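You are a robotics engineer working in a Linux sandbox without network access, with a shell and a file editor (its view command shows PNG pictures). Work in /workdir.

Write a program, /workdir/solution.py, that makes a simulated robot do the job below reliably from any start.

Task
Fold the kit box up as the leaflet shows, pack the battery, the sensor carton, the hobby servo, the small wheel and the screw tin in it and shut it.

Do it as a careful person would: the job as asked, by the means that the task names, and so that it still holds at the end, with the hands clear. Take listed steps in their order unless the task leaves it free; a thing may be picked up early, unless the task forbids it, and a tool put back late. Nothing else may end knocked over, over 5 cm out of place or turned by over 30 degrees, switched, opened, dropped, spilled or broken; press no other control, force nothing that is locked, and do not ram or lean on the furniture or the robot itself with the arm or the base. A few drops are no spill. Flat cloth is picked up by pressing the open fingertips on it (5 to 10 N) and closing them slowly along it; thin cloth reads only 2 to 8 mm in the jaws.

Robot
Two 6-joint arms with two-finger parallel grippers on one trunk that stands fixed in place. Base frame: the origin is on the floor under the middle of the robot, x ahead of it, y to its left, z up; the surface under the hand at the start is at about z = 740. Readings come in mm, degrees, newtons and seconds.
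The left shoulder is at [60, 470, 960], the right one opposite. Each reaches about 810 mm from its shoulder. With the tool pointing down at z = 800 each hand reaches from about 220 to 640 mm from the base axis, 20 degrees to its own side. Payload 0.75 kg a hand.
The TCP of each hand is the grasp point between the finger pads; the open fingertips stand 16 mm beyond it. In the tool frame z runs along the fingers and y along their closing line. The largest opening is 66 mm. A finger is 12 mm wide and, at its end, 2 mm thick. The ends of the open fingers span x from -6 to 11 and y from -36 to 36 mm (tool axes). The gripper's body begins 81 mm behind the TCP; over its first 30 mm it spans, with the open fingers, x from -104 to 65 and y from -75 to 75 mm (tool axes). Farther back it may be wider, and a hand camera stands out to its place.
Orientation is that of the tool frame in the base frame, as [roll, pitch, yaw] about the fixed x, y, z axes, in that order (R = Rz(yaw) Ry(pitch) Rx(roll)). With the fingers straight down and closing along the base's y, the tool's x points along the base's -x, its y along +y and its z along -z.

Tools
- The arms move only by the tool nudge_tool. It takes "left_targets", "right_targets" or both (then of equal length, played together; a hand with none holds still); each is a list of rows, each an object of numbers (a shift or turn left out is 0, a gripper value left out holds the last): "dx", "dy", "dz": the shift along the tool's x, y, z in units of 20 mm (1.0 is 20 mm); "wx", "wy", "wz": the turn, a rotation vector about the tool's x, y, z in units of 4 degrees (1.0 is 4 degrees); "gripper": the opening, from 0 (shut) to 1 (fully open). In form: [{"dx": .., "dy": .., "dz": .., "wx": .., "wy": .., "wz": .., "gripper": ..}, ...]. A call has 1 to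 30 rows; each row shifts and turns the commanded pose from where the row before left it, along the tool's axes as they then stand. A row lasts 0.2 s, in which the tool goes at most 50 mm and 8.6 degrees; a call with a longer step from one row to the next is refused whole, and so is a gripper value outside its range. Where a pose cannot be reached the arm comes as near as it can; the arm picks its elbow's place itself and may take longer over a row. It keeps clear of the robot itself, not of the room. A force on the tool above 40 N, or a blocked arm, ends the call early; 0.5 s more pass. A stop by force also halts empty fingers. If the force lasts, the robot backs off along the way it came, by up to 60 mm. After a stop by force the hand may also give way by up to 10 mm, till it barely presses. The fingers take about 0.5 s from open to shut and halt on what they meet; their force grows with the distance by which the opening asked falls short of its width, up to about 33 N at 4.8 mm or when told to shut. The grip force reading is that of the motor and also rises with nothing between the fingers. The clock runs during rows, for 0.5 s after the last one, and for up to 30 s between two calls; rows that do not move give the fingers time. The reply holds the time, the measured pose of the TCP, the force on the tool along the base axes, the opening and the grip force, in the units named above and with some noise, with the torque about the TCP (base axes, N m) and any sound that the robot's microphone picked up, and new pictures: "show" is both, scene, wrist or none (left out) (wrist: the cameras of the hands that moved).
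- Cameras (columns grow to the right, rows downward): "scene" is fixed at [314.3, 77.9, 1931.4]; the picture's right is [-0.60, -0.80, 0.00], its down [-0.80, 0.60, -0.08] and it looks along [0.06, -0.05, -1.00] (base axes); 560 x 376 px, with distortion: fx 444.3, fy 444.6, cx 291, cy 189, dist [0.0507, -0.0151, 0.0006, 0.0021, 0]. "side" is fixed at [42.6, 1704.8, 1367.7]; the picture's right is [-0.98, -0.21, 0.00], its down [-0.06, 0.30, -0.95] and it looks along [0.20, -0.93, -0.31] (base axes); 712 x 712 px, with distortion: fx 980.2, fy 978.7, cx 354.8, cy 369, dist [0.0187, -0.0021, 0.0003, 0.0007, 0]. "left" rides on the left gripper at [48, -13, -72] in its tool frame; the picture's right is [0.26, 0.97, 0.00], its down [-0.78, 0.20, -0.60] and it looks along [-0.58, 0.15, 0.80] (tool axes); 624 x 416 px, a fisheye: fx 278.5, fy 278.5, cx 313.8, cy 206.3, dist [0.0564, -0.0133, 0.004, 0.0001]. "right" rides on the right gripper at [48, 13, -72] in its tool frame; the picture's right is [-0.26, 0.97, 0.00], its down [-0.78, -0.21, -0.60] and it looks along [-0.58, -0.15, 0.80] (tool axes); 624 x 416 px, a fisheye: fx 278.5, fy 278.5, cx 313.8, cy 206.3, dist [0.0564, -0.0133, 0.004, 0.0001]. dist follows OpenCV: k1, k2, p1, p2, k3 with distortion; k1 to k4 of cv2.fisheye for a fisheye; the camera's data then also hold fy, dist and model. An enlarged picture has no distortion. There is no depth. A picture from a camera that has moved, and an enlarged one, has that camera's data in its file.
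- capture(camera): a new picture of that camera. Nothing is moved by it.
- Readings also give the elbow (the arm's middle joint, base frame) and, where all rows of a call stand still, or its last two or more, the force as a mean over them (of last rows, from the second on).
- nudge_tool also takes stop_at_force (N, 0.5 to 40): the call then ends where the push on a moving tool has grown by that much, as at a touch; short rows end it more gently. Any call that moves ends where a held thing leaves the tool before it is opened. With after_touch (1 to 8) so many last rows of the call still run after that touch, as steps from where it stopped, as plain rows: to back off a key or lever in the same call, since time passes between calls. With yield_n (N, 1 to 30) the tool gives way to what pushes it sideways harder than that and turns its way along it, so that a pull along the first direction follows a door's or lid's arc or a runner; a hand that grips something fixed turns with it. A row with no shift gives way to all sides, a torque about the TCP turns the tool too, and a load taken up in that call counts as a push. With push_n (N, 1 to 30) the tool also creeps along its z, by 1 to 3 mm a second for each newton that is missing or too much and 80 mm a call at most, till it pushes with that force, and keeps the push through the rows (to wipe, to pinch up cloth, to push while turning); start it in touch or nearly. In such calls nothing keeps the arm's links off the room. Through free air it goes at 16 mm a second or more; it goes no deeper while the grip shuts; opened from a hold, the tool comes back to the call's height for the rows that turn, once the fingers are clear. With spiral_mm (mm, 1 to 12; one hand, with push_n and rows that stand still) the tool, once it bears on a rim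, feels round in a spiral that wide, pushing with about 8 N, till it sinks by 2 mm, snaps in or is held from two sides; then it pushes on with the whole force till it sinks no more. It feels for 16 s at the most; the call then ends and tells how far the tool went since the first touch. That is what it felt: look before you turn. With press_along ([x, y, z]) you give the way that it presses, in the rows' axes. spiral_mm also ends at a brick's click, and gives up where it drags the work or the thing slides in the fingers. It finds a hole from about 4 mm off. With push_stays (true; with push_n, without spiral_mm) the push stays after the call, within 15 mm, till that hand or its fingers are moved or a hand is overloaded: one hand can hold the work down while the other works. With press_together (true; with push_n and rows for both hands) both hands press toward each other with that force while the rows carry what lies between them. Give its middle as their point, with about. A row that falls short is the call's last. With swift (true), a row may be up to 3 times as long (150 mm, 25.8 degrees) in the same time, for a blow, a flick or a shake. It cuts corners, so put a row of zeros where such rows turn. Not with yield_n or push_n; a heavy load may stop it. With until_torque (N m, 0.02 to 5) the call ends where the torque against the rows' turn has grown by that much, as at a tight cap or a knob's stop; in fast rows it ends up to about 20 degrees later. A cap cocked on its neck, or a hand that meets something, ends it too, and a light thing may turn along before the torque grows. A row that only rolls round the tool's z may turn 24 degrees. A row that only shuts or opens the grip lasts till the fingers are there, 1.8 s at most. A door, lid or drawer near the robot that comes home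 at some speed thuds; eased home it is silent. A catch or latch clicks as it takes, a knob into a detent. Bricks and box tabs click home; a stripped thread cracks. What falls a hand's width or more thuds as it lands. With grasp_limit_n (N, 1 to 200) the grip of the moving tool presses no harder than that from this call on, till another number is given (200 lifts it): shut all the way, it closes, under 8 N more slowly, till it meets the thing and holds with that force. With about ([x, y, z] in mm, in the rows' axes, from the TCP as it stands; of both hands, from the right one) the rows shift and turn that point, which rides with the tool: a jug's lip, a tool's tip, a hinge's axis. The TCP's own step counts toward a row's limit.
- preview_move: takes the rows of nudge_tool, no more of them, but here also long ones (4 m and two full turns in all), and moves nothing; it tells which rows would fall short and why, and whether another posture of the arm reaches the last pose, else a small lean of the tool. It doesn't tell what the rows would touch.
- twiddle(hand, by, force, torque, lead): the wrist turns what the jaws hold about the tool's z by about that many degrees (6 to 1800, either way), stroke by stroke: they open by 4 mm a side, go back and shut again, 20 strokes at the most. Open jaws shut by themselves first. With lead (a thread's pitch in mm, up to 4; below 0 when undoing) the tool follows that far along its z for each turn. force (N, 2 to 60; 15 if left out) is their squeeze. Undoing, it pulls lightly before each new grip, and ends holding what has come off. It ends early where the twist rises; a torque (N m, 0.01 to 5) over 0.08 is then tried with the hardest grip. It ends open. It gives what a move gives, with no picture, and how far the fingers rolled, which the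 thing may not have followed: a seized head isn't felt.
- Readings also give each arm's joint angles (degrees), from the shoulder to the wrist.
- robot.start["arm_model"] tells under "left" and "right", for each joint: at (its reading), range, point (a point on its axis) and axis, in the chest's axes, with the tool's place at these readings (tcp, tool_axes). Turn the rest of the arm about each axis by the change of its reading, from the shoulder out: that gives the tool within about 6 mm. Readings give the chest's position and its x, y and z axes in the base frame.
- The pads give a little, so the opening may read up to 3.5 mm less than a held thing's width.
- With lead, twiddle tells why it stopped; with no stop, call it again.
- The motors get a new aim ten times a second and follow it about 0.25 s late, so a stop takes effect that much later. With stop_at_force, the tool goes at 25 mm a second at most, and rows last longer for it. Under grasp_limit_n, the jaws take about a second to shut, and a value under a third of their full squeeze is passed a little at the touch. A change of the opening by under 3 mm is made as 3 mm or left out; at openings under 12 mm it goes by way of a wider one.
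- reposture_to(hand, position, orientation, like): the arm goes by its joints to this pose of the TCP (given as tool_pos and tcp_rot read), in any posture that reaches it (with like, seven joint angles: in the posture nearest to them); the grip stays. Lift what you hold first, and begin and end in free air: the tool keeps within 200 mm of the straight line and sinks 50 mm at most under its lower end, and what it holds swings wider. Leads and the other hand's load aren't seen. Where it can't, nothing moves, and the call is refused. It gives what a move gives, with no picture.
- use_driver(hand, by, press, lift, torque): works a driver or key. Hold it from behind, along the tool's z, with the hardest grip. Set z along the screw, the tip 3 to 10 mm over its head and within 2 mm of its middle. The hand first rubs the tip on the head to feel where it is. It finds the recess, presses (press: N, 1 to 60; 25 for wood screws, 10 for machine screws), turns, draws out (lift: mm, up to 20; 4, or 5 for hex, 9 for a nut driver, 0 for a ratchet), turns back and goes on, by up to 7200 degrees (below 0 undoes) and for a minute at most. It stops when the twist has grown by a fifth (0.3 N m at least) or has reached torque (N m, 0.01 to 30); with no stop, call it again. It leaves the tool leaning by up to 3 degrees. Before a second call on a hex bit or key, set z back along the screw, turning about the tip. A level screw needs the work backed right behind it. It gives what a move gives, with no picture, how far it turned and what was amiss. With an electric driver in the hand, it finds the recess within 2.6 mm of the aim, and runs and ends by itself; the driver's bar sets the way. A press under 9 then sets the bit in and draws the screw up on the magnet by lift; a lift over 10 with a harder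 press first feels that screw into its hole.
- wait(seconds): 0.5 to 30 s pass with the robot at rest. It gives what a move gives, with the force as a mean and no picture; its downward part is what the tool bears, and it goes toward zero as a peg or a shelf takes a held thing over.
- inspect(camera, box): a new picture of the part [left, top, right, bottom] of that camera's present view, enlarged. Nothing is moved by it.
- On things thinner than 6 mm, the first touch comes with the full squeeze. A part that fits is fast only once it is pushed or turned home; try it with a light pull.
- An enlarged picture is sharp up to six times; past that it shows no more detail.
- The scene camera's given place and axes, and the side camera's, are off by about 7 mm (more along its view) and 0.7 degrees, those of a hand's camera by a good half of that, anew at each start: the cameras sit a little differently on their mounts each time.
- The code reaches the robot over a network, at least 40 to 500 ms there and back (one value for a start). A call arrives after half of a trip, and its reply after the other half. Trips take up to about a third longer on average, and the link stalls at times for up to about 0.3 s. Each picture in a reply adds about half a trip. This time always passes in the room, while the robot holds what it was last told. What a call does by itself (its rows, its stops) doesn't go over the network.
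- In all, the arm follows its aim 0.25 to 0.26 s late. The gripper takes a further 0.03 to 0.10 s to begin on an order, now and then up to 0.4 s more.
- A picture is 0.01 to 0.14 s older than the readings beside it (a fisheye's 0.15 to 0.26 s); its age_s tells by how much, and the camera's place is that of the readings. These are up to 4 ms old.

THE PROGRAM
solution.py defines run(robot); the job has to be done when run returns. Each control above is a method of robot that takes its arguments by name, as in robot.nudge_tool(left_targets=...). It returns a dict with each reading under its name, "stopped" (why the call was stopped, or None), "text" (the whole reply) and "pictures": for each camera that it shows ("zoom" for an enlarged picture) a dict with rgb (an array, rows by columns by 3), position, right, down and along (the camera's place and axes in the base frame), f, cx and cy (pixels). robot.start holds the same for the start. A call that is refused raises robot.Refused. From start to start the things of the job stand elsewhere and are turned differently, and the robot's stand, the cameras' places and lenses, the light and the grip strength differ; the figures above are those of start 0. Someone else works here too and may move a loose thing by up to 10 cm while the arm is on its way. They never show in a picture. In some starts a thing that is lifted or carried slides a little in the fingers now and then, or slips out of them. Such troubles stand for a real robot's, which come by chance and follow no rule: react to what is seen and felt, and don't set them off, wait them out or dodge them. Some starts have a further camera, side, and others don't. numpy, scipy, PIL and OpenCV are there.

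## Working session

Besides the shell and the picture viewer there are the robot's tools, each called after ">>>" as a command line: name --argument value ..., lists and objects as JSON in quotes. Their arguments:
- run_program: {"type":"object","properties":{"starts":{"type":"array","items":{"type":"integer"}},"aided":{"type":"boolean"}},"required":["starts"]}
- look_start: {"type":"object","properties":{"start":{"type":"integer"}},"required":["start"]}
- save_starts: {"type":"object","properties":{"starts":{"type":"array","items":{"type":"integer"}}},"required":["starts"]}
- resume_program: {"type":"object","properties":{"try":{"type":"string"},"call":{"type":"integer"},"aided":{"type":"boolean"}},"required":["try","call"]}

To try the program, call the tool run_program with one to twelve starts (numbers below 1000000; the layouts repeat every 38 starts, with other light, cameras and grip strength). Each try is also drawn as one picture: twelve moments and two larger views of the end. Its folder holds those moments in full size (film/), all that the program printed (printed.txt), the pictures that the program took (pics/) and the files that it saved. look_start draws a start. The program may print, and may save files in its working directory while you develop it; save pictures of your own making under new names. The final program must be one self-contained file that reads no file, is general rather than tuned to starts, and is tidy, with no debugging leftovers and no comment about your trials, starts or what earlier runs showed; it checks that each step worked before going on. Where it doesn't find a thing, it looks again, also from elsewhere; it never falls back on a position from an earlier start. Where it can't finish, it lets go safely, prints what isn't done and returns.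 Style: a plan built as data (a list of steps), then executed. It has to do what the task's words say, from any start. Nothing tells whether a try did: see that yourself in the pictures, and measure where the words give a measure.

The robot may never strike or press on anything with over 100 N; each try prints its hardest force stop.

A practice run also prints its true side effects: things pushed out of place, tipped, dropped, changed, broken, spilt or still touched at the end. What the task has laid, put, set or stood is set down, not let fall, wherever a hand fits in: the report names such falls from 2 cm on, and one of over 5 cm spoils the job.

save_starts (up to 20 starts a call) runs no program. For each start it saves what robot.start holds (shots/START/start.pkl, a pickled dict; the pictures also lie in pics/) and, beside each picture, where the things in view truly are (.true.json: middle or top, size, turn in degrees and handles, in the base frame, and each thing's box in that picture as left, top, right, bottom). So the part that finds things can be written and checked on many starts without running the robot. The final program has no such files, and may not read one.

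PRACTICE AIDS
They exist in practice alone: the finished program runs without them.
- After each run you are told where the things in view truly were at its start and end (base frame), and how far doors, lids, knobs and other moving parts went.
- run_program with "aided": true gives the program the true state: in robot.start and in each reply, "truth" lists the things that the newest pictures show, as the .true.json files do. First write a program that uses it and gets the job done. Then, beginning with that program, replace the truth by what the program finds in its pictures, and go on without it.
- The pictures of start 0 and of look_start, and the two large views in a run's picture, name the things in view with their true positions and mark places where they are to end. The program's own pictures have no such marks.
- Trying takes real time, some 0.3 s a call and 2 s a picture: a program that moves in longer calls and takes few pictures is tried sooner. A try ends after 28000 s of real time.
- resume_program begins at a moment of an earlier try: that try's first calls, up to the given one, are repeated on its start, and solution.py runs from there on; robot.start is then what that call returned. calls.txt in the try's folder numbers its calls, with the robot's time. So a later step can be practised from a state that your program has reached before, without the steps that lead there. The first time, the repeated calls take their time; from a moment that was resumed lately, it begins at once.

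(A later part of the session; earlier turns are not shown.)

>>> run_program --starts '[116,118,121,123,124,127,128,129,132,139,141,143]' --aided true

```text
start 116: the program ran to its end; ended at 967 s after 280 calls; force stops 0; side effects: none; picture: runs/085_start116/film.png
truly, at the start (base frame, mm): kit box middle [428.0, 11.0, 741.0], turned -176.0 degrees; battery middle [359.0, 316.0, 749.0], turned -76.0 degrees; kit box inside top [428.0, 9.0, 743.0], turned -176.0 degrees; sensor carton middle [464.0, 290.0, 750.0], turned -102.0 degrees; hobby servo middle [284.0, 198.0, 750.0], turned -166.0 degrees; small wheel middle [283.0, -407.0, 750.0], turned 140.0 degrees; screw tin middle [374.0, -395.0, 750.0], turned 94.0 degrees; kit box right back ear middle [318.0, -120.0, 741.0], turned to 0.0 degrees (shut 90.0, open 0.0); kit box right lid wing middle [337.0, -241.0, 741.0], turned to 0.0 degrees (shut 90.0, open 0.0); kit box right front ear middle [302.0, 125.0, 741.0], turned to -0.0 degrees (shut 90.0, open 0.0); kit box back wall middle [436.0, -112.0, 741.0], turned to -0.0 degrees (shut 90.0, open 0.0); kit box front wall middle [419.0, 134.0, 741.0], turned to -0.0 degrees (shut 90.0, open 0.0); kit box wall top middle [417.0, 163.0, 741.0], turned to -0.0 degrees (shut 90.0, open 0.0); kit box right side middle [310.0, 3.0, 741.0], turned to 0.0 degrees (shut 90.0, open 0.0); kit box lid middle [444.0, -230.0, 741.0], turned to 0.0 degrees (shut 90.0, open 0.0); kit box inner wall middle [415.0, 193.0, 741.0], turned to -0.0 degrees (shut 90.0, open 0.0)
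truly, at the end (base frame, mm): kit box middle [409.0, 35.0, 741.0], turned 179.0 degrees; battery middle [375.0, 29.0, 752.0], turned -2.0 degrees; kit box inside top [409.0, 34.0, 743.0], turned 179.0 degrees; sensor carton middle [446.0, 77.0, 753.0], turned -91.0 degrees; hobby servo middle [374.0, 86.0, 753.0], turned 179.0 degrees; small wheel middle [439.0, -16.0, 753.0], turned -145.0 degrees; screw tin middle [371.0, -27.0, 753.0], turned 170.0 degrees; kit box wall top middle [411.0, 129.0, 795.0], turned to 81.0 degrees (shut 90.0, open 0.0); kit box front wall middle [411.0, 132.0, 768.0], turned to 89.5 degrees (shut 90.0, open 0.0); kit box inner wall middle [411.0, 125.0, 769.0], turned to 98.1 degrees (shut 90.0, open 0.0); kit box lid flap middle [411.0, 121.0, 767.0], turned to 85.9 degrees (shut 90.0, open 0.0); kit box left front ear middle [472.0, 128.0, 767.0], turned to 89.6 degrees (shut 90.0, open 0.0); kit box right front ear middle [349.0, 130.0, 768.0], turned to 89.6 degrees (shut 90.0, open 0.0); kit box lid middle [409.0, 28.0, 792.0], turned to 93.9 degrees (shut 90.0, open 0.0); kit box left lid wing middle [494.0, 30.0, 771.0], turned to 95.6 degrees (shut 90.0, open 0.0); kit box left side middle [500.0, 34.0, 768.0], turned to 91.3 degrees (shut 90.0, open 0.0)
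truly, parts that move: kit box right back ear turns from 90 (shut) to 0 (open) degrees: 0 at the start, -73.1 to 156.2 on the way, 89.7 at the end; kit box right lid wing turns from 90 (shut) to 0 (open) degrees: 0 at the start, 0 to 161.5 on the way, 95.1 at the end; kit box right front ear turns from 90 (shut) to 0 (open) degrees: -0 at the start, -73.1 to 153.1 on the way, 89.6 at the end; kit box back wall turns from 90 (shut) to 0 (open) degrees: -0 at the start, -0.2 to 90.5 on the way, 87.8 at the end; kit box front wall turns from 90 (shut) to 0 (open) degrees: -0 at the start, -0.2 to 90.5 on the way, 89.5 at the end; kit box wall top turns from 90 (shut) to 0 (open) degrees: -0 at the start, -0.1 to 95.4 on the way, 81 at the end; kit box right side turns from 90 (shut) to 0 (open) degrees: 0 at the start, 0 to 159.3 on the way, 90.8 at the end; kit box lid turns from 90 (shut) to 0 (open) degrees: 0 at the start, -2.6 to 93.9 on the way, 93.9 at the end

start 118: the program ran to its end; ended at 1011 s after 292 calls; force stops 0; side effects: none; picture: runs/085_start118/film.png
truly, at the start (base frame, mm): kit box middle [440.0, 23.0, 741.0], turned -165.0 degrees; battery middle [399.0, 322.0, 749.0], turned 169.0 degrees; kit box inside top [441.0, 21.0, 743.0], turned -165.0 degrees; sensor carton middle [635.0, 277.0, 750.0], turned 82.0 degrees; hobby servo middle [523.0, 360.0, 750.0], turned -159.0 degrees; small wheel middle [310.0, -393.0, 750.0], turned 103.0 degrees; screw tin middle [403.0, -504.0, 750.0], turned -69.0 degrees; kit box inner wall middle [392.0, 199.0, 741.0], turned to -0.0 degrees (shut 90.0, open 0.0); kit box right back ear middle [358.0, -126.0, 741.0], turned to 0.0 degrees (shut 90.0, open 0.0); kit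 box wall top middle [400.0, 171.0, 741.0], turned to -0.0 degrees (shut 90.0, open 0.0); kit box right lid wing middle [400.0, -242.0, 741.0], turned to 0.0 degrees (shut 90.0, open 0.0); kit box front wall middle [408.0, 142.0, 741.0], turned to -0.0 degrees (shut 90.0, open 0.0); kit box left front ear middle [522.0, 172.0, 741.0], turned to -0.0 degrees (shut 90.0, open 0.0); kit box back wall middle [472.0, -96.0, 741.0], turned to -0.0 degrees (shut 90.0, open 0.0); kit box lid middle [503.0, -210.0, 741.0], turned to 0.0 degrees (shut 90.0, open 0.0); kit box right front ear middle [294.0, 110.0, 741.0], turned to -0.0 degrees (shut 90.0, open 0.0)
truly, at the end (base frame, mm): kit box middle [416.0, 38.0, 741.0], turned 178.0 degrees; battery middle [386.0, 36.0, 752.0], turned 178.0 degrees; kit box inside top [416.0, 36.0, 743.0], turned 178.0 degrees; sensor carton middle [454.0, 81.0, 753.0], turned 87.0 degrees; hobby servo middle [382.0, 86.0, 753.0], turned 178.0 degrees; small wheel middle [450.0, -12.0, 753.0], turned 174.0 degrees; screw tin middle [380.0, -18.0, 753.0], turned 24.0 degrees; kit box wall top middle [420.0, 131.0, 795.0], turned to 83.2 degrees (shut 90.0, open 0.0); kit box front wall middle [420.0, 135.0, 768.0], turned to 89.5 degrees (shut 90.0, open 0.0); kit box inner wall middle [420.0, 127.0, 769.0], turned to 96.0 degrees (shut 90.0, open 0.0); kit box lid flap middle [420.0, 123.0, 767.0], turned to 86.0 degrees (shut 90.0, open 0.0); kit box right front ear middle [359.0, 134.0, 767.0], turned to 89.6 degrees (shut 90.0, open 0.0); kit box left front ear middle [482.0, 129.0, 768.0], turned to 89.6 degrees (shut 90.0, open 0.0); kit box lid middle [416.0, 31.0, 792.0], turned to 93.9 degrees (shut 90.0, open 0.0); kit box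 right lid wing middle [331.0, 37.0, 771.0], turned to 94.9 degrees (shut 90.0, open 0.0); kit box right side middle [325.0, 41.0, 768.0], turned to 91.0 degrees (shut 90.0, open 0.0)
truly, parts that move: kit box inner wall turns from 90 (shut) to 0 (open) degrees: -0 at the start, -0 to 100 on the way, 96 at the end; kit box right back ear turns from 90 (shut) to 0 (open) degrees: 0 at the start, -73.3 to 159.5 on the way, 92.1 at the end; kit box wall top turns from 90 (shut) to 0 (open) degrees: -0 at the start, -0.3 to 96.6 on the way, 83.2 at the end; kit box right lid wing turns from 90 (shut) to 0 (open) degrees: 0 at the start, 0 to 160.3 on the way, 94.9 at the end; kit box front wall turns from 90 (shut) to 0 (open) degrees: -0 at the start, -0.1 to 90.5 on the way, 89.5 at the end; kit box left front ear turns from 90 (shut) to 0 (open) degrees: -0 at the start, -76 to 149.1 on the way, 89.6 at the end; kit box back wall turns from 90 (shut) to 0 (open) degrees: -0 at the start, -0.2 to 90.5 on the way, 87.9 at the end; kit box lid turns from 90 (shut) to 0 (open) degrees: 0 at the start, -2.7 to 93.9 on the way, 93.9 at the end

start 121: the program ran to its end; ended at 1088 s after 295 calls; force stops 0; side effects: none; picture: runs/085_start121/film.png
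truly, at the start (base frame, mm): kit box middle [349.0, 122.0, 741.0], turned 161.0 degrees; battery middle [258.0, 368.0, 749.0], turned 19.0 degrees; kit box inside top [348.0, 121.0, 743.0], turned 161.0 degrees; sensor carton middle [585.0, 357.0, 750.0], turned 173.0 degrees; hobby servo middle [459.0, 443.0, 750.0], turned -152.0 degrees; small wheel middle [549.0, -320.0, 750.0], turned 83.0 degrees; screw tin middle [580.0, -233.0, 750.0], turned 5.0 degrees; kit box front wall middle [388.0, 239.0, 741.0], turned to -0.0 degrees (shut 90.0, open 0.0); kit box back wall middle [310.0, 5.0, 741.0], turned to -0.0 degrees (shut 90.0, open 0.0); kit box wall top middle [398.0, 267.0, 741.0], turned to -0.0 degrees (shut 90.0, open 0.0); kit box right front ear middle [276.0, 276.0, 741.0], turned to -0.0 degrees (shut 90.0, open 0.0); kit box inner wall middle [407.0, 295.0, 741.0], turned to -0.0 degrees (shut 90.0, open 0.0); kit box lid middle [272.0, -106.0, 741.0], turned to 0.0 degrees (shut 90.0, open 0.0); kit box right back ear middle [198.0, 44.0, 741.0], turned to 0.0 degrees (shut 90.0, open 0.0); kit box right side middle [237.0, 160.0, 741.0], turned to 0.0 degrees (shut 90.0, open 0.0); kit box right lid wing middle [168.0, -75.0, 741.0], turned to 0.0 degrees (shut 90.0, open 0.0)
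truly, at the end (base frame, mm): kit box middle [396.0, 33.0, 741.0], turned 179.0 degrees; battery middle [368.0, 27.0, 752.0], turned -1.0 degrees; kit box inside top [396.0, 31.0, 743.0], turned 179.0 degrees; sensor carton middle [435.0, 70.0, 753.0], turned 88.0 degrees; hobby servo middle [361.0, 80.0, 753.0], turned 179.0 degrees; small wheel middle [430.0, -19.0, 753.0], turned 155.0 degrees; screw tin middle [359.0, -25.0, 753.0], turned 99.0 degrees; kit box wall top middle [398.0, 126.0, 795.0], turned to 82.7 degrees (shut 90.0, open 0.0); kit box front wall middle [398.0, 129.0, 768.0], turned to 89.5 degrees (shut 90.0, open 0.0); kit box inner wall middle [398.0, 122.0, 769.0], turned to 96.4 degrees (shut 90.0, open 0.0); kit box lid flap middle [398.0, 118.0, 766.0], turned to 85.6 degrees (shut 90.0, open 0.0); kit box right front ear middle [336.0, 127.0, 768.0], turned to 89.6 degrees (shut 90.0, open 0.0); kit box left front ear middle [460.0, 125.0, 768.0], turned to 89.6 degrees (shut 90.0, open 0.0); kit box lid middle [396.0, 26.0, 791.0], turned to 94.3 degrees (shut 90.0, open 0.0); kit box right lid wing middle [312.0, 30.0, 770.0], turned to 98.6 degrees (shut 90.0, open 0.0); kit box right side middle [305.0, 35.0, 768.0], turned to 90.3 degrees (shut 90.0, open 0.0)
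truly, parts that move: kit box front wall turns from 90 (shut) to 0 (open) degrees: -0 at the start, -0.2 to 90.5 on the way, 89.5 at the end; kit box back wall turns from 90 (shut) to 0 (open) degrees: -0 at the start, -0.2 to 90.5 on the way, 87.8 at the end; kit box wall top turns from 90 (shut) to 0 (open) degrees: -0 at the start, -0.1 to 96.6 on the way, 82.7 at the end; kit box right front ear turns from 90 (shut) to 0 (open) degrees: -0 at the start, -67.4 to 149.7 on the way, 89.6 at the end; kit box inner wall turns from 90 (shut) to 0 (open) degrees: -0 at the start, -0 to 100.1 on the way, 96.4 at the end; kit box lid turns from 90 (shut) to 0 (open) degrees: 0 at the start, -2.7 to 94.3 on the way, 94.3 at the end; kit box right back ear turns from 90 (shut) to 0 (open) degrees: 0 at the start, -67.4 to 155.7 on the way, 89.5 at the end; kit box right side turns from 90 (shut) to 0 (open) degrees: 0 at the start, 0 to 157.5 on the way, 90.3 at the end

start 123: the program ran to its end; ended at 1009 s after 275 calls; force stops 0; side effects: none; picture: runs/085_start123/film.png
truly, at the start (base frame, mm): kit box middle [416.0, 80.0, 741.0], turned -166.0 degrees; battery middle [313.0, 374.0, 749.0], turned 152.0 degrees; kit box inside top [417.0, 78.0, 743.0], turned -166.0 degrees; sensor carton middle [431.0, 493.0, 750.0], turned 56.0 degrees; hobby servo middle [337.0, 461.0, 750.0], turned 13.0 degrees; small wheel middle [352.0, -392.0, 750.0], turned 137.0 degrees; screw tin middle [471.0, -357.0, 750.0], turned -153.0 degrees; kit box right back ear middle [330.0, -67.0, 741.0], turned to 0.0 degrees (shut 90.0, open 0.0); kit box inner wall middle [374.0, 257.0, 741.0], turned to -0.0 degrees (shut 90.0, open 0.0); kit box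 wall top middle [381.0, 229.0, 741.0], turned to -0.0 degrees (shut 90.0, open 0.0); kit box front wall middle [388.0, 200.0, 741.0], turned to -0.0 degrees (shut 90.0, open 0.0); kit box back wall middle [445.0, -40.0, 741.0], turned to -0.0 degrees (shut 90.0, open 0.0); kit box right lid wing middle [369.0, -183.0, 741.0], turned to 0.0 degrees (shut 90.0, open 0.0); kit box right side middle [302.0, 52.0, 741.0], turned to 0.0 degrees (shut 90.0, open 0.0); kit box right front ear middle [273.0, 171.0, 741.0], turned to -0.0 degrees (shut 90.0, open 0.0); kit box lid middle [473.0, -155.0, 741.0], turned to 0.0 degrees (shut 90.0, open 0.0)
truly, at the end (base frame, mm): kit box middle [405.0, 21.0, 741.0], turned 179.0 degrees; battery middle [376.0, 15.0, 752.0], turned 178.0 degrees; kit box inside top [405.0, 20.0, 743.0], turned 179.0 degrees; sensor carton middle [446.0, 61.0, 753.0], turned -91.0 degrees; hobby servo middle [371.0, 69.0, 753.0], turned -1.0 degrees; small wheel middle [438.0, -30.0, 753.0], turned 151.0 degrees; screw tin middle [370.0, -40.0, 753.0], turned -73.0 degrees; kit box wall top middle [407.0, 115.0, 794.0], turned to 93.6 degrees (shut 90.0, open 0.0); kit box front wall middle [408.0, 118.0, 768.0], turned to 89.5 degrees (shut 90.0, open 0.0); kit box inner wall middle [407.0, 111.0, 768.0], turned to 85.7 degrees (shut 90.0, open 0.0); kit box lid flap middle [407.0, 107.0, 766.0], turned to 85.5 degrees (shut 90.0, open 0.0); kit box right front ear middle [346.0, 116.0, 767.0], turned to 89.6 degrees (shut 90.0, open 0.0); kit box left front ear middle [469.0, 113.0, 768.0], turned to 89.6 degrees (shut 90.0, open 0.0); kit box lid middle [405.0, 14.0, 791.0], turned to 94.3 degrees (shut 90.0, open 0.0); kit box right side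 middle [314.0, 24.0, 768.0], turned to 91.2 degrees (shut 90.0, open 0.0); kit box right lid wing middle [319.0, 19.0, 770.0], turned to 93.5 degrees (shut 90.0, open 0.0)
truly, parts that move: kit box right back ear turns from 90 (shut) to 0 (open) degrees: 0 at the start, -73.2 to 157.8 on the way, 89.5 at the end; kit box inner wall turns from 90 (shut) to 0 (open) degrees: -0 at the start, -0 to 100.5 on the way, 85.7 at the end; kit box wall top turns from 90 (shut) to 0 (open) degrees: -0 at the start, -0.4 to 96 on the way, 93.6 at the end; kit box front wall turns from 90 (shut) to 0 (open) degrees: -0 at the start, -0.2 to 90.6 on the way, 89.5 at the end; kit box back wall turns from 90 (shut) to 0 (open) degrees: -0 at the start, -0.2 to 90.5 on the way, 87.8 at the end; kit box right lid wing turns from 90 (shut) to 0 (open) degrees: 0 at the start, 0 to 158.7 on the way, 93.5 at the end; kit box right side turns from 90 (shut) to 0 (open) degrees: 0 at the start, 0 to 159.4 on the way, 91.2 at the end; kit box right front ear turns from 90 (shut) to 0 (open) degrees: -0 at the start, -73.3 to 152.7 on the way, 89.6 at the end

start 124: the program ran to its end; ended at 1101 s after 290 calls; force stops 0; side effects: none; picture: runs/085_start124/film.png
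truly, at the start (base frame, mm): kit box middle [367.0, 125.0, 741.0], turned -168.0 degrees; battery middle [425.0, 408.0, 749.0], turned -116.0 degrees; kit box inside top [367.0, 124.0, 743.0], turned -168.0 degrees; sensor carton middle [520.0, 355.0, 750.0], turned -51.0 degrees; hobby servo middle [290.0, 399.0, 750.0], turned -78.0 degrees; small wheel middle [289.0, -426.0, 750.0], turned 121.0 degrees; screw tin middle [299.0, -337.0, 750.0], turned -102.0 degrees; kit box back wall middle [392.0, 5.0, 741.0], turned to -0.0 degrees (shut 90.0, open 0.0); kit box right back ear middle [277.0, -19.0, 741.0], turned to 0.0 degrees (shut 90.0, open 0.0); kit box left front ear middle [458.0, 269.0, 741.0], turned to -0.0 degrees (shut 90.0, open 0.0); kit box inner wall middle [330.0, 304.0, 741.0], turned to -0.0 degrees (shut 90.0, open 0.0); kit box lid middle [416.0, -111.0, 741.0], turned to 0.0 degrees (shut 90.0, open 0.0); kit box wall top middle [336.0, 275.0, 741.0], turned to -0.0 degrees (shut 90.0, open 0.0); kit box right lid wing middle [311.0, -136.0, 741.0], turned to 0.0 degrees (shut 90.0, open 0.0); kit box front wall middle [342.0, 246.0, 741.0], turned to -0.0 degrees (shut 90.0, open 0.0); kit box right side middle [251.0, 101.0, 741.0], turned to 0.0 degrees (shut 90.0, open 0.0)
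truly, at the end (base frame, mm): kit box middle [402.0, 24.0, 741.0], turned -180.0 degrees; battery middle [375.0, 20.0, 752.0], turned 180.0 degrees; kit box inside top [402.0, 23.0, 743.0], turned -180.0 degrees; sensor carton middle [443.0, 65.0, 753.0], turned -90.0 degrees; small wheel middle [436.0, -31.0, 753.0], turned -159.0 degrees; screw tin middle [365.0, -37.0, 753.0], turned -89.0 degrees; kit box wall top middle [402.0, 118.0, 795.0], turned to 82.9 degrees (shut 90.0, open 0.0); kit box front wall middle [402.0, 121.0, 768.0], turned to 89.5 degrees (shut 90.0, open 0.0); kit box inner wall middle [402.0, 114.0, 769.0], turned to 96.2 degrees (shut 90.0, open 0.0); kit box lid flap middle [402.0, 110.0, 766.0], turned to 85.6 degrees (shut 90.0, open 0.0); kit box left front ear middle [464.0, 118.0, 768.0], turned to 89.6 degrees (shut 90.0, open 0.0); kit box lid middle [402.0, 17.0, 791.0], turned to 94.2 degrees (shut 90.0, open 0.0); kit box right lid wing middle [318.0, 20.0, 770.0], turned to 96.9 degrees (shut 90.0, open 0.0); kit box right side middle [311.0, 24.0, 768.0], turned to 90.6 degrees (shut 90.0, open 0.0); kit box left lid wing middle [485.0, 20.0, 771.0], turned to 100.8 degrees (shut 90.0, open 0.0); kit box left side middle [493.0, 25.0, 768.0], turned to 90.6 degrees (shut 90.0, open 0.0)
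truly, parts that move: kit box back wall turns from 90 (shut) to 0 (open) degrees: -0 at the start, -0.7 to 90.5 on the way, 87.8 at the end; kit box right back ear turns from 90 (shut) to 0 (open) degrees: 0 at the start, -73.4 to 160.2 on the way, 90 at the end; kit box left front ear turns from 90 (shut) to 0 (open) degrees: -0 at the start, -74.9 to 150.9 on the way, 89.6 at the end; kit box inner wall turns from 90 (shut) to 0 (open) degrees: -0 at the start, -0 to 100.2 on the way, 96.2 at the end; kit box lid turns from 90 (shut) to 0 (open) degrees: 0 at the start, -2.7 to 94.2 on the way, 94.2 at the end; kit box wall top turns from 90 (shut) to 0 (open) degrees: -0 at the start, -1.1 to 96.7 on the way, 82.9 at the end; kit box right lid wing turns from 90 (shut) to 0 (open) degrees: 0 at the start, 0 to 164.7 on the way, 96.9 at the end; kit box front wall turns from 90 (shut) to 0 (open) degrees: -0 at the start, -0.1 to 90.5 on the way, 89.5 at the end
Trouble trying to find the blank and the things: the pictures of the blank do not agree

start 127: the program ran to its end; ended at 1248 s after 342 calls; force stops 0; side effects: none; picture: runs/085_start127/film.png
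truly, at the start (base frame, mm): kit box middle [359.0, 54.0, 741.0], turned 164.0 degrees; battery middle [633.0, 260.0, 749.0], turned -89.0 degrees; kit box inside top [359.0, 52.0, 743.0], turned 164.0 degrees; sensor carton middle [437.0, 447.0, 750.0], turned 79.0 degrees; hobby servo middle [515.0, 286.0, 750.0], turned -164.0 degrees; small wheel middle [241.0, -423.0, 750.0], turned 177.0 degrees; screw tin middle [366.0, -459.0, 750.0], turned -85.0 degrees; kit box right front ear middle [279.0, 204.0, 741.0], turned to -0.0 degrees (shut 90.0, open 0.0); kit box front wall middle [392.0, 173.0, 741.0], turned to -0.0 degrees (shut 90.0, open 0.0); kit box wall top middle [400.0, 202.0, 741.0], turned to -0.0 degrees (shut 90.0, open 0.0); kit box right side middle [245.0, 86.0, 741.0], turned to 0.0 degrees (shut 90.0, open 0.0); kit box inner wall middle [408.0, 230.0, 741.0], turned to -0.0 degrees (shut 90.0, open 0.0); kit box back wall middle [326.0, -65.0, 741.0], turned to -0.0 degrees (shut 90.0, open 0.0); kit box right back ear middle [212.0, -32.0, 741.0], turned to 0.0 degrees (shut 90.0, open 0.0); kit box lid middle [294.0, -178.0, 741.0], turned to 0.0 degrees (shut 90.0, open 0.0); kit box right lid wing middle [189.0, -152.0, 741.0], turned to 0.0 degrees (shut 90.0, open 0.0)
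truly, at the end (base frame, mm): kit box middle [416.0, 38.0, 741.0], turned 179.0 degrees; battery middle [386.0, 34.0, 752.0], turned 180.0 degrees; kit box inside top [416.0, 37.0, 743.0], turned 179.0 degrees; sensor carton middle [451.0, 81.0, 753.0], turned -90.0 degrees; hobby servo middle [380.0, 87.0, 753.0], turned 179.0 degrees; small wheel middle [449.0, -12.0, 753.0], turned -82.0 degrees; screw tin middle [381.0, -21.0, 753.0], turned 2.0 degrees; kit box wall top middle [417.0, 132.0, 795.0], turned to 84.7 degrees (shut 90.0, open 0.0); kit box front wall middle [417.0, 135.0, 768.0], turned to 89.5 degrees (shut 90.0, open 0.0); kit box inner wall middle [417.0, 128.0, 769.0], turned to 94.5 degrees (shut 90.0, open 0.0); kit box lid flap middle [417.0, 123.0, 766.0], turned to 85.5 degrees (shut 90.0, open 0.0); kit box right front ear middle [356.0, 132.0, 767.0], turned to 89.6 degrees (shut 90.0, open 0.0); kit box left front ear middle [480.0, 131.0, 768.0], turned to 89.6 degrees (shut 90.0, open 0.0); kit box lid middle [416.0, 31.0, 791.0], turned to 94.3 degrees (shut 90.0, open 0.0); kit box left lid wing middle [500.0, 33.0, 771.0], turned to 100.7 degrees (shut 90.0, open 0.0); kit box right side middle [325.0, 39.0, 768.0], turned to 91.0 degrees (shut 90.0, open 0.0)
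truly, parts that move: kit box right front ear turns from 90 (shut) to 0 (open) degrees: -0 at the start, -73.4 to 152.7 on the way, 89.6 at the end; kit box front wall turns from 90 (shut) to 0 (open) degrees: -0 at the start, -0.1 to 90.5 on the way, 89.5 at the end; kit box wall top turns from 90 (shut) to 0 (open) degrees: -0 at the start, -0.1 to 96.5 on the way, 84.7 at the end; kit box right side turns from 90 (shut) to 0 (open) degrees: 0 at the start, 0 to 159.4 on the way, 91 at the end; kit box inner wall turns from 90 (shut) to 0 (open) degrees: -0 at the start, -0 to 100 on the way, 94.5 at the end; kit box back wall turns from 90 (shut) to 0 (open) degrees: -0 at the start, -0.5 to 90.5 on the way, 87.8 at the end; kit box right back ear turns from 90 (shut) to 0 (open) degrees: 0 at the start, -73.3 to 155.5 on the way, 89.7 at the end; kit box lid turns from 90 (shut) to 0 (open) degrees: 0 at the start, -2 to 94.3 on the way, 94.3 at the end
Trouble trying to pack the battery: stopped in row 21 (left hand): the held thing left the tool; the commanded pose is now the measured one
Trouble trying to pack the battery: the battery is not properly in the fingers
Trouble trying to pack the battery: stopped in row 6 (left hand): the held thing left the tool; the commanded pose is now the measured one

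start 128: the program ran to its end; ended at 1104 s after 305 calls; force stops 0; side effects: none; picture: runs/085_start128/film.png
truly, at the start (base frame, mm): kit box middle [380.0, -32.0, 741.0], turned -175.0 degrees; battery middle [428.0, 256.0, 749.0], turned -129.0 degrees; kit box inside top [380.0, -34.0, 743.0], turned -175.0 degrees; sensor carton middle [538.0, 208.0, 750.0], turned 71.0 degrees; hobby servo middle [287.0, 377.0, 750.0], turned 98.0 degrees; small wheel middle [315.0, -499.0, 750.0], turned 93.0 degrees; screw tin middle [432.0, -519.0, 750.0], turned 58.0 degrees; kit box lid middle [402.0, -272.0, 741.0], turned to 0.0 degrees (shut 90.0, open 0.0); kit box back wall middle [391.0, -155.0, 741.0], turned to -0.0 degrees (shut 90.0, open 0.0); kit box right lid wing middle [295.0, -286.0, 741.0], turned to 0.0 degrees (shut 90.0, open 0.0); kit box right back ear middle [274.0, -165.0, 741.0], turned to 0.0 degrees (shut 90.0, open 0.0); kit box front wall middle [368.0, 91.0, 741.0], turned to -0.0 degrees (shut 90.0, open 0.0); kit box wall top middle [365.0, 120.0, 741.0], turned to -0.0 degrees (shut 90.0, open 0.0); kit box left lid wing middle [510.0, -266.0, 741.0], turned to 0.0 degrees (shut 90.0, open 0.0); kit box inner wall middle [362.0, 150.0, 741.0], turned to -0.0 degrees (shut 90.0, open 0.0); kit box left back ear middle [509.0, -143.0, 741.0], turned to 0.0 degrees (shut 90.0, open 0.0)
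truly, at the end (base frame, mm): kit box middle [413.0, 36.0, 741.0], turned 179.0 degrees; battery middle [385.0, 30.0, 752.0], turned 178.0 degrees; kit box inside top [413.0, 34.0, 743.0], turned 179.0 degrees; sensor carton middle [450.0, 74.0, 753.0], turned -92.0 degrees; hobby servo middle [377.0, 84.0, 753.0], turned 0.0 degrees; small wheel middle [447.0, -14.0, 753.0], turned -171.0 degrees; screw tin middle [378.0, -21.0, 753.0], turned 153.0 degrees; kit box wall top middle [415.0, 129.0, 795.0], turned to 82.4 degrees (shut 90.0, open 0.0); kit box front wall middle [415.0, 132.0, 768.0], turned to 89.5 degrees (shut 90.0, open 0.0); kit box inner wall middle [415.0, 125.0, 769.0], turned to 96.8 degrees (shut 90.0, open 0.0); kit box lid flap middle [414.0, 121.0, 766.0], turned to 85.7 degrees (shut 90.0, open 0.0); kit box right front ear middle [353.0, 130.0, 767.0], turned to 89.6 degrees (shut 90.0, open 0.0); kit box left front ear middle [477.0, 128.0, 768.0], turned to 89.6 degrees (shut 90.0, open 0.0); kit box lid middle [413.0, 29.0, 791.0], turned to 94.1 degrees (shut 90.0, open 0.0); kit box right lid wing middle [329.0, 33.0, 771.0], turned to 98.0 degrees (shut 90.0, open 0.0); kit box right side middle [322.0, 37.0, 768.0], turned to 91.1 degrees (shut 90.0, open 0.0)
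truly, parts that move: kit box lid turns from 90 (shut) to 0 (open) degrees: 0 at the start, -0.2 to 94.1 on the way, 94.1 at the end; kit box back wall turns from 90 (shut) to 0 (open) degrees: -0 at the start, -0.2 to 90.5 on the way, 87.8 at the end; kit box right lid wing turns from 90 (shut) to 0 (open) degrees: 0 at the start, 0 to 164.7 on the way, 98 at the end; kit box right back ear turns from 90 (shut) to 0 (open) degrees: 0 at the start, -74.9 to 158.2 on the way, 89.8 at the end; kit box front wall turns from 90 (shut) to 0 (open) degrees: -0 at the start, -0.2 to 90.5 on the way, 89.5 at the end; kit box wall top turns from 90 (shut) to 0 (open) degrees: -0 at the start, -0.2 to 95.3 on the way, 82.4 at the end; kit box left lid wing turns from 90 (shut) to 0 (open) degrees: 0 at the start, 0 to 167.1 on the way, 98.2 at the end; kit box inner wall turns from 90 (shut) to 0 (open) degrees: -0 at the start, -0 to 100 on the way, 96.8 at the end
Trouble trying to pack the hobby servo: stopped in row 12 (left hand): the held thing left the tool; the commanded pose is now the measured one
Trouble trying to pack the hobby servo: stopped in row 10 (left hand): the held thing left the tool; the commanded pose is now the measured one

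start 129: the program ran to its end; ended at 1060 s after 309 calls; force stops 0; side effects: none; picture: runs/085_start129/film.png
truly, at the start (base frame, mm): kit box middle [362.0, 133.0, 741.0], turned 177.0 degrees; battery middle [450.0, 559.0, 749.0], turned 120.0 degrees; kit box inside top [362.0, 131.0, 743.0], turned 177.0 degrees; sensor carton middle [306.0, 393.0, 750.0], turned -142.0 degrees; hobby servo middle [510.0, 344.0, 750.0], turned 99.0 degrees; small wheel middle [255.0, -309.0, 750.0], turned -163.0 degrees; screw tin middle [597.0, -202.0, 750.0], turned -105.0 degrees; kit box right back ear middle [238.0, 17.0, 741.0], turned to 0.0 degrees (shut 90.0, open 0.0); kit box back wall middle [356.0, 10.0, 741.0], turned to -0.0 degrees (shut 90.0, open 0.0); kit box right lid wing middle [241.0, -105.0, 741.0], turned to 0.0 degrees (shut 90.0, open 0.0); kit box lid middle [349.0, -108.0, 741.0], turned to 0.0 degrees (shut 90.0, open 0.0); kit box inner wall middle [372.0, 315.0, 741.0], turned to -0.0 degrees (shut 90.0, open 0.0); kit box wall top middle [371.0, 286.0, 741.0], turned to -0.0 degrees (shut 90.0, open 0.0); kit box right side middle [244.0, 140.0, 741.0], turned to 0.0 degrees (shut 90.0, open 0.0); kit box front wall middle [369.0, 256.0, 741.0], turned to -0.0 degrees (shut 90.0, open 0.0); kit box left front ear middle [487.0, 249.0, 741.0], turned to -0.0 degrees (shut 90.0, open 0.0)
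truly, at the end (base frame, mm): kit box middle [416.0, 35.0, 741.0], turned 179.0 degrees; battery middle [388.0, 30.0, 752.0], turned 179.0 degrees; kit box inside top [416.0, 33.0, 743.0], turned 179.0 degrees; sensor carton middle [453.0, 73.0, 753.0], turned 89.0 degrees; hobby servo middle [381.0, 83.0, 753.0], turned -1.0 degrees; small wheel middle [449.0, -19.0, 753.0], turned -123.0 degrees; screw tin middle [379.0, -24.0, 753.0], turned -39.0 degrees; kit box wall top middle [419.0, 128.0, 795.0], turned to 82.8 degrees (shut 90.0, open 0.0); kit box front wall middle [419.0, 132.0, 768.0], turned to 89.5 degrees (shut 90.0, open 0.0); kit box inner wall middle [419.0, 125.0, 769.0], turned to 96.4 degrees (shut 90.0, open 0.0); kit box lid flap middle [419.0, 120.0, 766.0], turned to 85.6 degrees (shut 90.0, open 0.0); kit box right front ear middle [357.0, 130.0, 768.0], turned to 89.6 degrees (shut 90.0, open 0.0); kit box left front ear middle [480.0, 127.0, 767.0], turned to 89.6 degrees (shut 90.0, open 0.0); kit box lid middle [416.0, 28.0, 791.0], turned to 94.3 degrees (shut 90.0, open 0.0); kit box right lid wing middle [332.0, 33.0, 770.0], turned to 97.4 degrees (shut 90.0, open 0.0); kit box right side middle [325.0, 37.0, 768.0], turned to 90.6 degrees (shut 90.0, open 0.0)
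truly, parts that move: kit box right back ear turns from 90 (shut) to 0 (open) degrees: 0 at the start, -74.5 to 155.2 on the way, 89.5 at the end; kit box back wall turns from 90 (shut) to 0 (open) degrees: -0 at the start, -1.1 to 90.5 on the way, 87.8 at the end; kit box right lid wing turns from 90 (shut) to 0 (open) degrees: 0 at the start, 0 to 165.5 on the way, 97.4 at the end; kit box lid turns from 90 (shut) to 0 (open) degrees: 0 at the start, -2.8 to 94.3 on the way, 94.3 at the end; kit box inner wall turns from 90 (shut) to 0 (open) degrees: -0 at the start, -0 to 100 on the way, 96.4 at the end; kit box wall top turns from 90 (shut) to 0 (open) degrees: -0 at the start, -0.4 to 96.4 on the way, 82.8 at the end; kit box right side turns from 90 (shut) to 0 (open) degrees: 0 at the start, 0 to 159.8 on the way, 90.6 at the end; kit box front wall turns from 90 (shut) to 0 (open) degrees: -0 at the start, -0.2 to 90.5 on the way, 89.5 at the end

start 132: the program ran to its end; ended at 1009 s after 278 calls; force stops 0; side effects: none; picture: runs/085_start132/film.png
truly, at the start (base frame, mm): kit box middle [379.0, 17.0, 741.0], turned 164.0 degrees; battery middle [686.0, 201.0, 749.0], turned 162.0 degrees; kit box inside top [378.0, 16.0, 743.0], turned 164.0 degrees; sensor carton middle [447.0, 329.0, 750.0], turned 76.0 degrees; hobby servo middle [354.0, 357.0, 750.0], turned -56.0 degrees; small wheel middle [413.0, -456.0, 750.0], turned -141.0 degrees; screw tin middle [250.0, -398.0, 750.0], turned 13.0 degrees; kit box inner wall middle [428.0, 193.0, 741.0], turned to -0.0 degrees (shut 90.0, open 0.0); kit box wall top middle [420.0, 165.0, 741.0], turned to -0.0 degrees (shut 90.0, open 0.0); kit box front wall middle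 [412.0, 136.0, 741.0], turned to -0.0 degrees (shut 90.0, open 0.0); kit box left front ear middle [526.0, 104.0, 741.0], turned to -0.0 degrees (shut 90.0, open 0.0); kit box right front ear middle [298.0, 167.0, 741.0], turned to -0.0 degrees (shut 90.0, open 0.0); kit box back wall middle [346.0, -101.0, 741.0], turned to -0.0 degrees (shut 90.0, open 0.0); kit box lid middle [314.0, -215.0, 741.0], turned to 0.0 degrees (shut 90.0, open 0.0); kit box right back ear middle [232.0, -69.0, 741.0], turned to 0.0 degrees (shut 90.0, open 0.0); kit box left back ear middle [459.0, -132.0, 741.0], turned to 0.0 degrees (shut 90.0, open 0.0)
truly, at the end (base frame, mm): kit box middle [412.0, 25.0, 741.0], turned 179.0 degrees; battery middle [386.0, 24.0, 752.0], turned 179.0 degrees; kit box inside top [412.0, 23.0, 743.0], turned 179.0 degrees; sensor carton middle [448.0, 69.0, 753.0], turned -91.0 degrees; hobby servo middle [373.0, 75.0, 753.0], turned 179.0 degrees; small wheel middle [445.0, -27.0, 753.0], turned -55.0 degrees; screw tin middle [376.0, -35.0, 753.0], turned 88.0 degrees; kit box wall top middle [414.0, 118.0, 795.0], turned to 83.0 degrees (shut 90.0, open 0.0); kit box front wall middle [414.0, 121.0, 768.0], turned to 89.5 degrees (shut 90.0, open 0.0); kit box inner wall middle [414.0, 114.0, 769.0], turned to 96.2 degrees (shut 90.0, open 0.0); kit box lid flap middle [414.0, 110.0, 766.0], turned to 85.5 degrees (shut 90.0, open 0.0); kit box right front ear middle [352.0, 119.0, 767.0], turned to 89.6 degrees (shut 90.0, open 0.0); kit box left front ear middle [476.0, 117.0, 768.0], turned to 89.6 degrees (shut 90.0, open 0.0); kit box lid middle [412.0, 18.0, 791.0], turned to 94.3 degrees (shut 90.0, open 0.0); kit box right side middle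 [321.0, 26.0, 768.0], turned to 91.2 degrees (shut 90.0, open 0.0); kit box right lid wing middle [328.0, 22.0, 770.0], turned to 96.7 degrees (shut 90.0, open 0.0)
truly, parts that move: kit box inner wall turns from 90 (shut) to 0 (open) degrees: -0 at the start, -0 to 100 on the way, 96.2 at the end; kit box wall top turns from 90 (shut) to 0 (open) degrees: -0 at the start, -0.2 to 96.6 on the way, 83 at the end; kit box front wall turns from 90 (shut) to 0 (open) degrees: -0 at the start, -0.1 to 90.5 on the way, 89.5 at the end; kit box left front ear turns from 90 (shut) to 0 (open) degrees: -0 at the start, -75.2 to 148.2 on the way, 89.6 at the end; kit box right front ear turns from 90 (shut) to 0 (open) degrees: -0 at the start, -74.4 to 151.9 on the way, 89.6 at the end; kit box back wall turns from 90 (shut) to 0 (open) degrees: -0 at the start, -0.2 to 90.5 on the way, 87.8 at the end; kit box lid turns from 90 (shut) to 0 (open) degrees: 0 at the start, -2.6 to 94.3 on the way, 94.3 at the end; kit box right back ear turns from 90 (shut) to 0 (open) degrees: 0 at the start, -74.4 to 158.2 on the way, 89.5 at the end

start 139: the program ran to its end; ended at 1024 s after 272 calls; force stops 0; side effects: none; picture: runs/085_start139/film.png
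truly, at the start (base frame, mm): kit box middle [354.0, 150.0, 741.0], turned -178.0 degrees; battery middle [370.0, 424.0, 749.0], turned -57.0 degrees; kit box inside top [354.0, 148.0, 743.0], turned -178.0 degrees; sensor carton middle [422.0, 522.0, 750.0], turned 12.0 degrees; hobby servo middle [481.0, 387.0, 750.0], turned 78.0 degrees; small wheel middle [281.0, -290.0, 750.0], turned -90.0 degrees; screw tin middle [373.0, -337.0, 750.0], turned -33.0 degrees; kit box lid middle [361.0, -91.0, 741.0], turned to 0.0 degrees (shut 90.0, open 0.0); kit box back wall middle [357.0, 27.0, 741.0], turned to -0.0 degrees (shut 90.0, open 0.0); kit box right lid wing middle [253.0, -98.0, 741.0], turned to 0.0 degrees (shut 90.0, open 0.0); kit box right back ear middle [239.0, 24.0, 741.0], turned to 0.0 degrees (shut 90.0, open 0.0); kit box left lid wing middle [469.0, -92.0, 741.0], turned to 0.0 degrees (shut 90.0, open 0.0); kit box left back ear middle [475.0, 31.0, 741.0], turned to 0.0 degrees (shut 90.0, open 0.0); kit box lid flap middle [364.0, -205.0, 741.0], turned to 0.0 degrees (shut 90.0, open 0.0); kit box inner wall middle [348.0, 332.0, 741.0], turned to -0.0 degrees (shut 90.0, open 0.0); kit box wall top middle [349.0, 303.0, 741.0], turned to -0.0 degrees (shut 90.0, open 0.0)
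truly, at the end (base frame, mm): kit box middle [409.0, 32.0, 741.0], turned 180.0 degrees; battery middle [380.0, 26.0, 752.0], turned 0.0 degrees; kit box inside top [409.0, 30.0, 743.0], turned 180.0 degrees; sensor carton middle [449.0, 75.0, 753.0], turned -90.0 degrees; hobby servo middle [375.0, 80.0, 753.0], turned 1.0 degrees; small wheel middle [440.0, -21.0, 753.0], turned -47.0 degrees; screw tin middle [371.0, -28.0, 753.0], turned 13.0 degrees; kit box wall top middle [410.0, 126.0, 794.0], turned to 94.2 degrees (shut 90.0, open 0.0); kit box front wall middle [410.0, 129.0, 768.0], turned to 89.5 degrees (shut 90.0, open 0.0); kit box inner wall middle [410.0, 122.0, 768.0], turned to 85.1 degrees (shut 90.0, open 0.0); kit box lid flap middle [410.0, 117.0, 766.0], turned to 85.6 degrees (shut 90.0, open 0.0); kit box left front ear middle [472.0, 125.0, 767.0], turned to 89.6 degrees (shut 90.0, open 0.0); kit box right front ear middle [348.0, 126.0, 768.0], turned to 89.6 degrees (shut 90.0, open 0.0); kit box lid middle [409.0, 25.0, 791.0], turned to 94.2 degrees (shut 90.0, open 0.0); kit box left lid wing middle [493.0, 27.0, 771.0], turned to 99.5 degrees (shut 90.0, open 0.0); kit box left side middle [500.0, 32.0, 768.0], turned to 91.2 degrees (shut 90.0, open 0.0)
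truly, parts that move: kit box lid turns from 90 (shut) to 0 (open) degrees: 0 at the start, -2.2 to 94.2 on the way, 94.2 at the end; kit box back wall turns from 90 (shut) to 0 (open) degrees: -0 at the start, -0.2 to 90.5 on the way, 87.8 at the end; kit box right lid wing turns from 90 (shut) to 0 (open) degrees: 0 at the start, 0 to 165 on the way, 98.2 at the end; kit box right back ear turns from 90 (shut) to 0 (open) degrees: 0 at the start, -73.7 to 158 on the way, 90 at the end; kit box left lid wing turns from 90 (shut) to 0 (open) degrees: 0 at the start, 0 to 168.8 on the way, 99.5 at the end; kit box left back ear turns from 90 (shut) to 0 (open) degrees: 0 at the start, -75.7 to 156.4 on the way, 90 at the end; kit box lid flap turns from 90 (shut) to 0 (open) degrees: 0 at the start, 0 to 124.9 on the way, 85.6 at the end; kit box inner wall turns from 90 (shut) to 0 (open) degrees: -0 at the start, -0 to 100.1 on the way, 85.1 at the end

start 141: the program ran to its end; ended at 243 s after 77 calls; force stops 0; side effects: none; picture: runs/085_start141/film.png
truly, at the start (base frame, mm): kit box middle [493.0, 69.0, 741.0], turned 161.0 degrees; battery middle [441.0, 408.0, 749.0], turned -61.0 degrees; kit box inside top [492.0, 68.0, 743.0], turned 161.0 degrees; sensor carton middle [642.0, 329.0, 750.0], turned 12.0 degrees; hobby servo middle [390.0, 314.0, 750.0], turned 63.0 degrees; small wheel middle [506.0, -363.0, 750.0], turned -92.0 degrees; screw tin middle [607.0, -431.0, 750.0], turned 15.0 degrees; kit box lid middle [414.0, -159.0, 741.0], turned to 0.0 degrees (shut 90.0, open 0.0); kit box right front ear middle [421.0, 224.0, 741.0], turned to -0.0 degrees (shut 90.0, open 0.0); kit box right side middle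 [381.0, 108.0, 741.0], turned to 0.0 degrees (shut 90.0, open 0.0); kit box right lid wing middle [311.0, -127.0, 741.0], turned to 0.0 degrees (shut 90.0, open 0.0); kit box lid flap middle [377.0, -266.0, 741.0], turned to 0.0 degrees (shut 90.0, open 0.0); kit box left lid wing middle [515.0, -197.0, 741.0], turned to 0.0 degrees (shut 90.0, open 0.0); kit box back wall middle [453.0, -47.0, 741.0], turned to -0.0 degrees (shut 90.0, open 0.0); kit box front wall middle [533.0, 186.0, 741.0], turned to -0.0 degrees (shut 90.0, open 0.0); kit box right back ear middle [341.0, -8.0, 741.0], turned to 0.0 degrees (shut 90.0, open 0.0)
truly, at the end (base frame, mm): kit box middle [397.0, 55.0, 741.0], turned -177.0 degrees; battery middle [441.0, 408.0, 749.0], turned -61.0 degrees; kit box inside top [397.0, 54.0, 743.0], turned -177.0 degrees; sensor carton middle [642.0, 329.0, 750.0], turned 12.0 degrees; hobby servo middle [515.0, 342.0, 750.0], turned 63.0 degrees; small wheel middle [506.0, -363.0, 750.0], turned -92.0 degrees; screw tin middle [607.0, -431.0, 750.0], turned 15.0 degrees; kit box left front ear middle [489.0, 183.0, 768.0], turned to -14.0 degrees (shut 90.0, open 0.0); kit box left side middle [490.0, 61.0, 768.0], turned to 87.5 degrees (shut 90.0, open 0.0); kit box front wall middle [390.0, 179.0, 742.0], turned to 0.2 degrees (shut 90.0, open 0.0); kit box wall top middle [388.0, 208.0, 742.0], turned to -0.1 degrees (shut 90.0, open 0.0); kit box inner wall middle [386.0, 238.0, 742.0], turned to 0.0 degrees (shut 90.0, open 0.0); kit box left back ear middle [504.0, -60.0, 768.0], turned to -13.9 degrees (shut 90.0, open 0.0); kit box back wall middle [404.0, -68.0, 742.0], turned to 0.1 degrees (shut 90.0, open 0.0); kit box right front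 ear middle [272.0, 171.0, 742.0], turned to -0.0 degrees (shut 90.0, open 0.0); kit box right side middle [279.0, 48.0, 741.0], turned to 0.0 degrees (shut 90.0, open 0.0)
truly, parts that move: kit box lid turns from 90 (shut) to 0 (open) degrees: 0 at the start, -0.4 to 0.1 on the way, -0.2 at the end; kit box right front ear turns from 90 (shut) to 0 (open) degrees: -0 at the start, -0 to -0 on the way, -0 at the end; kit box right side turns from 90 (shut) to 0 (open) degrees: 0 at the start, 0 to 0 on the way, 0 at the end; kit box right lid wing turns from 90 (shut) to 0 (open) degrees: 0 at the start, 0 to 0 on the way, 0 at the end; kit box lid flap turns from 90 (shut) to 0 (open) degrees: 0 at the start, 0 to 0.1 on the way, 0.1 at the end; kit box left lid wing turns from 90 (shut) to 0 (open) degrees: 0 at the start, 0 to 0.2 on the way, 0.2 at the end; kit box back wall turns from 90 (shut) to 0 (open) degrees: -0 at the start, -0.1 to 0.4 on the way, 0.1 at the end; kit box front wall turns from 90 (shut) to 0 (open) degrees: -0 at the start, -0 to 0.9 on the way, 0.2 at the end
Trouble trying to fold up the far side: a panel cannot be made out
Trouble trying to fold up the far side: a panel cannot be made out
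Trouble trying to fold up the far side: a panel cannot be made out
Trouble trying to fold up the far side: a panel cannot be made out

start 143: the program ran to its end; ended at 953 s after 272 calls; force stops 0; side effects: none; picture: runs/085_start143/film.png
truly, at the start (base frame, mm): kit box middle [427.0, 59.0, 741.0], turned -175.0 degrees; battery middle [477.0, 355.0, 749.0], turned 21.0 degrees; kit box inside top [428.0, 57.0, 743.0], turned -175.0 degrees; sensor carton middle [601.0, 319.0, 750.0], turned 172.0 degrees; hobby servo middle [730.0, 236.0, 750.0], turned -24.0 degrees; small wheel middle [432.0, -441.0, 750.0], turned 69.0 degrees; screw tin middle [313.0, -299.0, 750.0], turned -54.0 degrees; kit box right back ear middle [321.0, -74.0, 741.0], turned to 0.0 degrees (shut 90.0, open 0.0); kit box right lid wing middle [342.0, -195.0, 741.0], turned to 0.0 degrees (shut 90.0, open 0.0); kit box inner wall middle [411.0, 240.0, 741.0], turned to -0.0 degrees (shut 90.0, open 0.0); kit box wall top middle [413.0, 211.0, 741.0], turned to -0.0 degrees (shut 90.0, open 0.0); kit box back wall middle [439.0, -64.0, 741.0], turned to -0.0 degrees (shut 90.0, open 0.0); kit box front wall middle [416.0, 181.0, 741.0], turned to -0.0 degrees (shut 90.0, open 0.0); kit box right front ear middle [299.0, 170.0, 741.0], turned to -0.0 degrees (shut 90.0, open 0.0); kit box lid middle [450.0, -182.0, 741.0], turned to 0.0 degrees (shut 90.0, open 0.0); kit box right side middle [310.0, 48.0, 741.0], turned to 0.0 degrees (shut 90.0, open 0.0)
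truly, at the end (base frame, mm): kit box middle [414.0, 33.0, 741.0], turned 180.0 degrees; battery middle [388.0, 30.0, 752.0], turned 0.0 degrees; kit box inside top [414.0, 31.0, 743.0], turned 180.0 degrees; sensor carton middle [450.0, 75.0, 753.0], turned 89.0 degrees; hobby servo middle [379.0, 80.0, 753.0], turned 180.0 degrees; small wheel middle [445.0, -24.0, 753.0], turned 153.0 degrees; screw tin middle [377.0, -30.0, 753.0], turned 17.0 degrees; kit box wall top middle [415.0, 126.0, 795.0], turned to 81.8 degrees (shut 90.0, open 0.0); kit box front wall middle [415.0, 129.0, 768.0], turned to 89.5 degrees (shut 90.0, open 0.0); kit box inner wall middle [415.0, 122.0, 769.0], turned to 97.4 degrees (shut 90.0, open 0.0); kit box lid flap middle [415.0, 118.0, 766.0], turned to 85.6 degrees (shut 90.0, open 0.0); kit box right front ear middle [353.0, 127.0, 767.0], turned to 89.6 degrees (shut 90.0, open 0.0); kit box left front ear middle [476.0, 126.0, 767.0], turned to 89.6 degrees (shut 90.0, open 0.0); kit box lid middle [414.0, 26.0, 791.0], turned to 94.3 degrees (shut 90.0, open 0.0); kit box right lid wing middle [330.0, 29.0, 770.0], turned to 97.8 degrees (shut 90.0, open 0.0); kit box right side middle [323.0, 33.0, 768.0], turned to 91.2 degrees (shut 90.0, open 0.0)
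truly, parts that move: kit box right back ear turns from 90 (shut) to 0 (open) degrees: 0 at the start, -71.1 to 156.6 on the way, 89.5 at the end; kit box right lid wing turns from 90 (shut) to 0 (open) degrees: 0 at the start, 0 to 166.6 on the way, 97.8 at the end; kit box inner wall turns from 90 (shut) to 0 (open) degrees: -0 at the start, -0 to 100.4 on the way, 97.4 at the end; kit box wall top turns from 90 (shut) to 0 (open) degrees: -0 at the start, -0.1 to 95.9 on the way, 81.8 at the end; kit box back wall turns from 90 (shut) to 0 (open) degrees: -0 at the start, -0.2 to 90.5 on the way, 87.8 at the end; kit box front wall turns from 90 (shut) to 0 (open) degrees: -0 at the start, -0.1 to 90.5 on the way, 89.5 at the end; kit box right front ear turns from 90 (shut) to 0 (open) degrees: -0 at the start, -71.1 to 150.6 on the way, 89.6 at the end; kit box lid turns from 90 (shut) to 0 (open) degrees: 0 at the start, -2.7 to 94.3 on the way, 94.3 at the end
```

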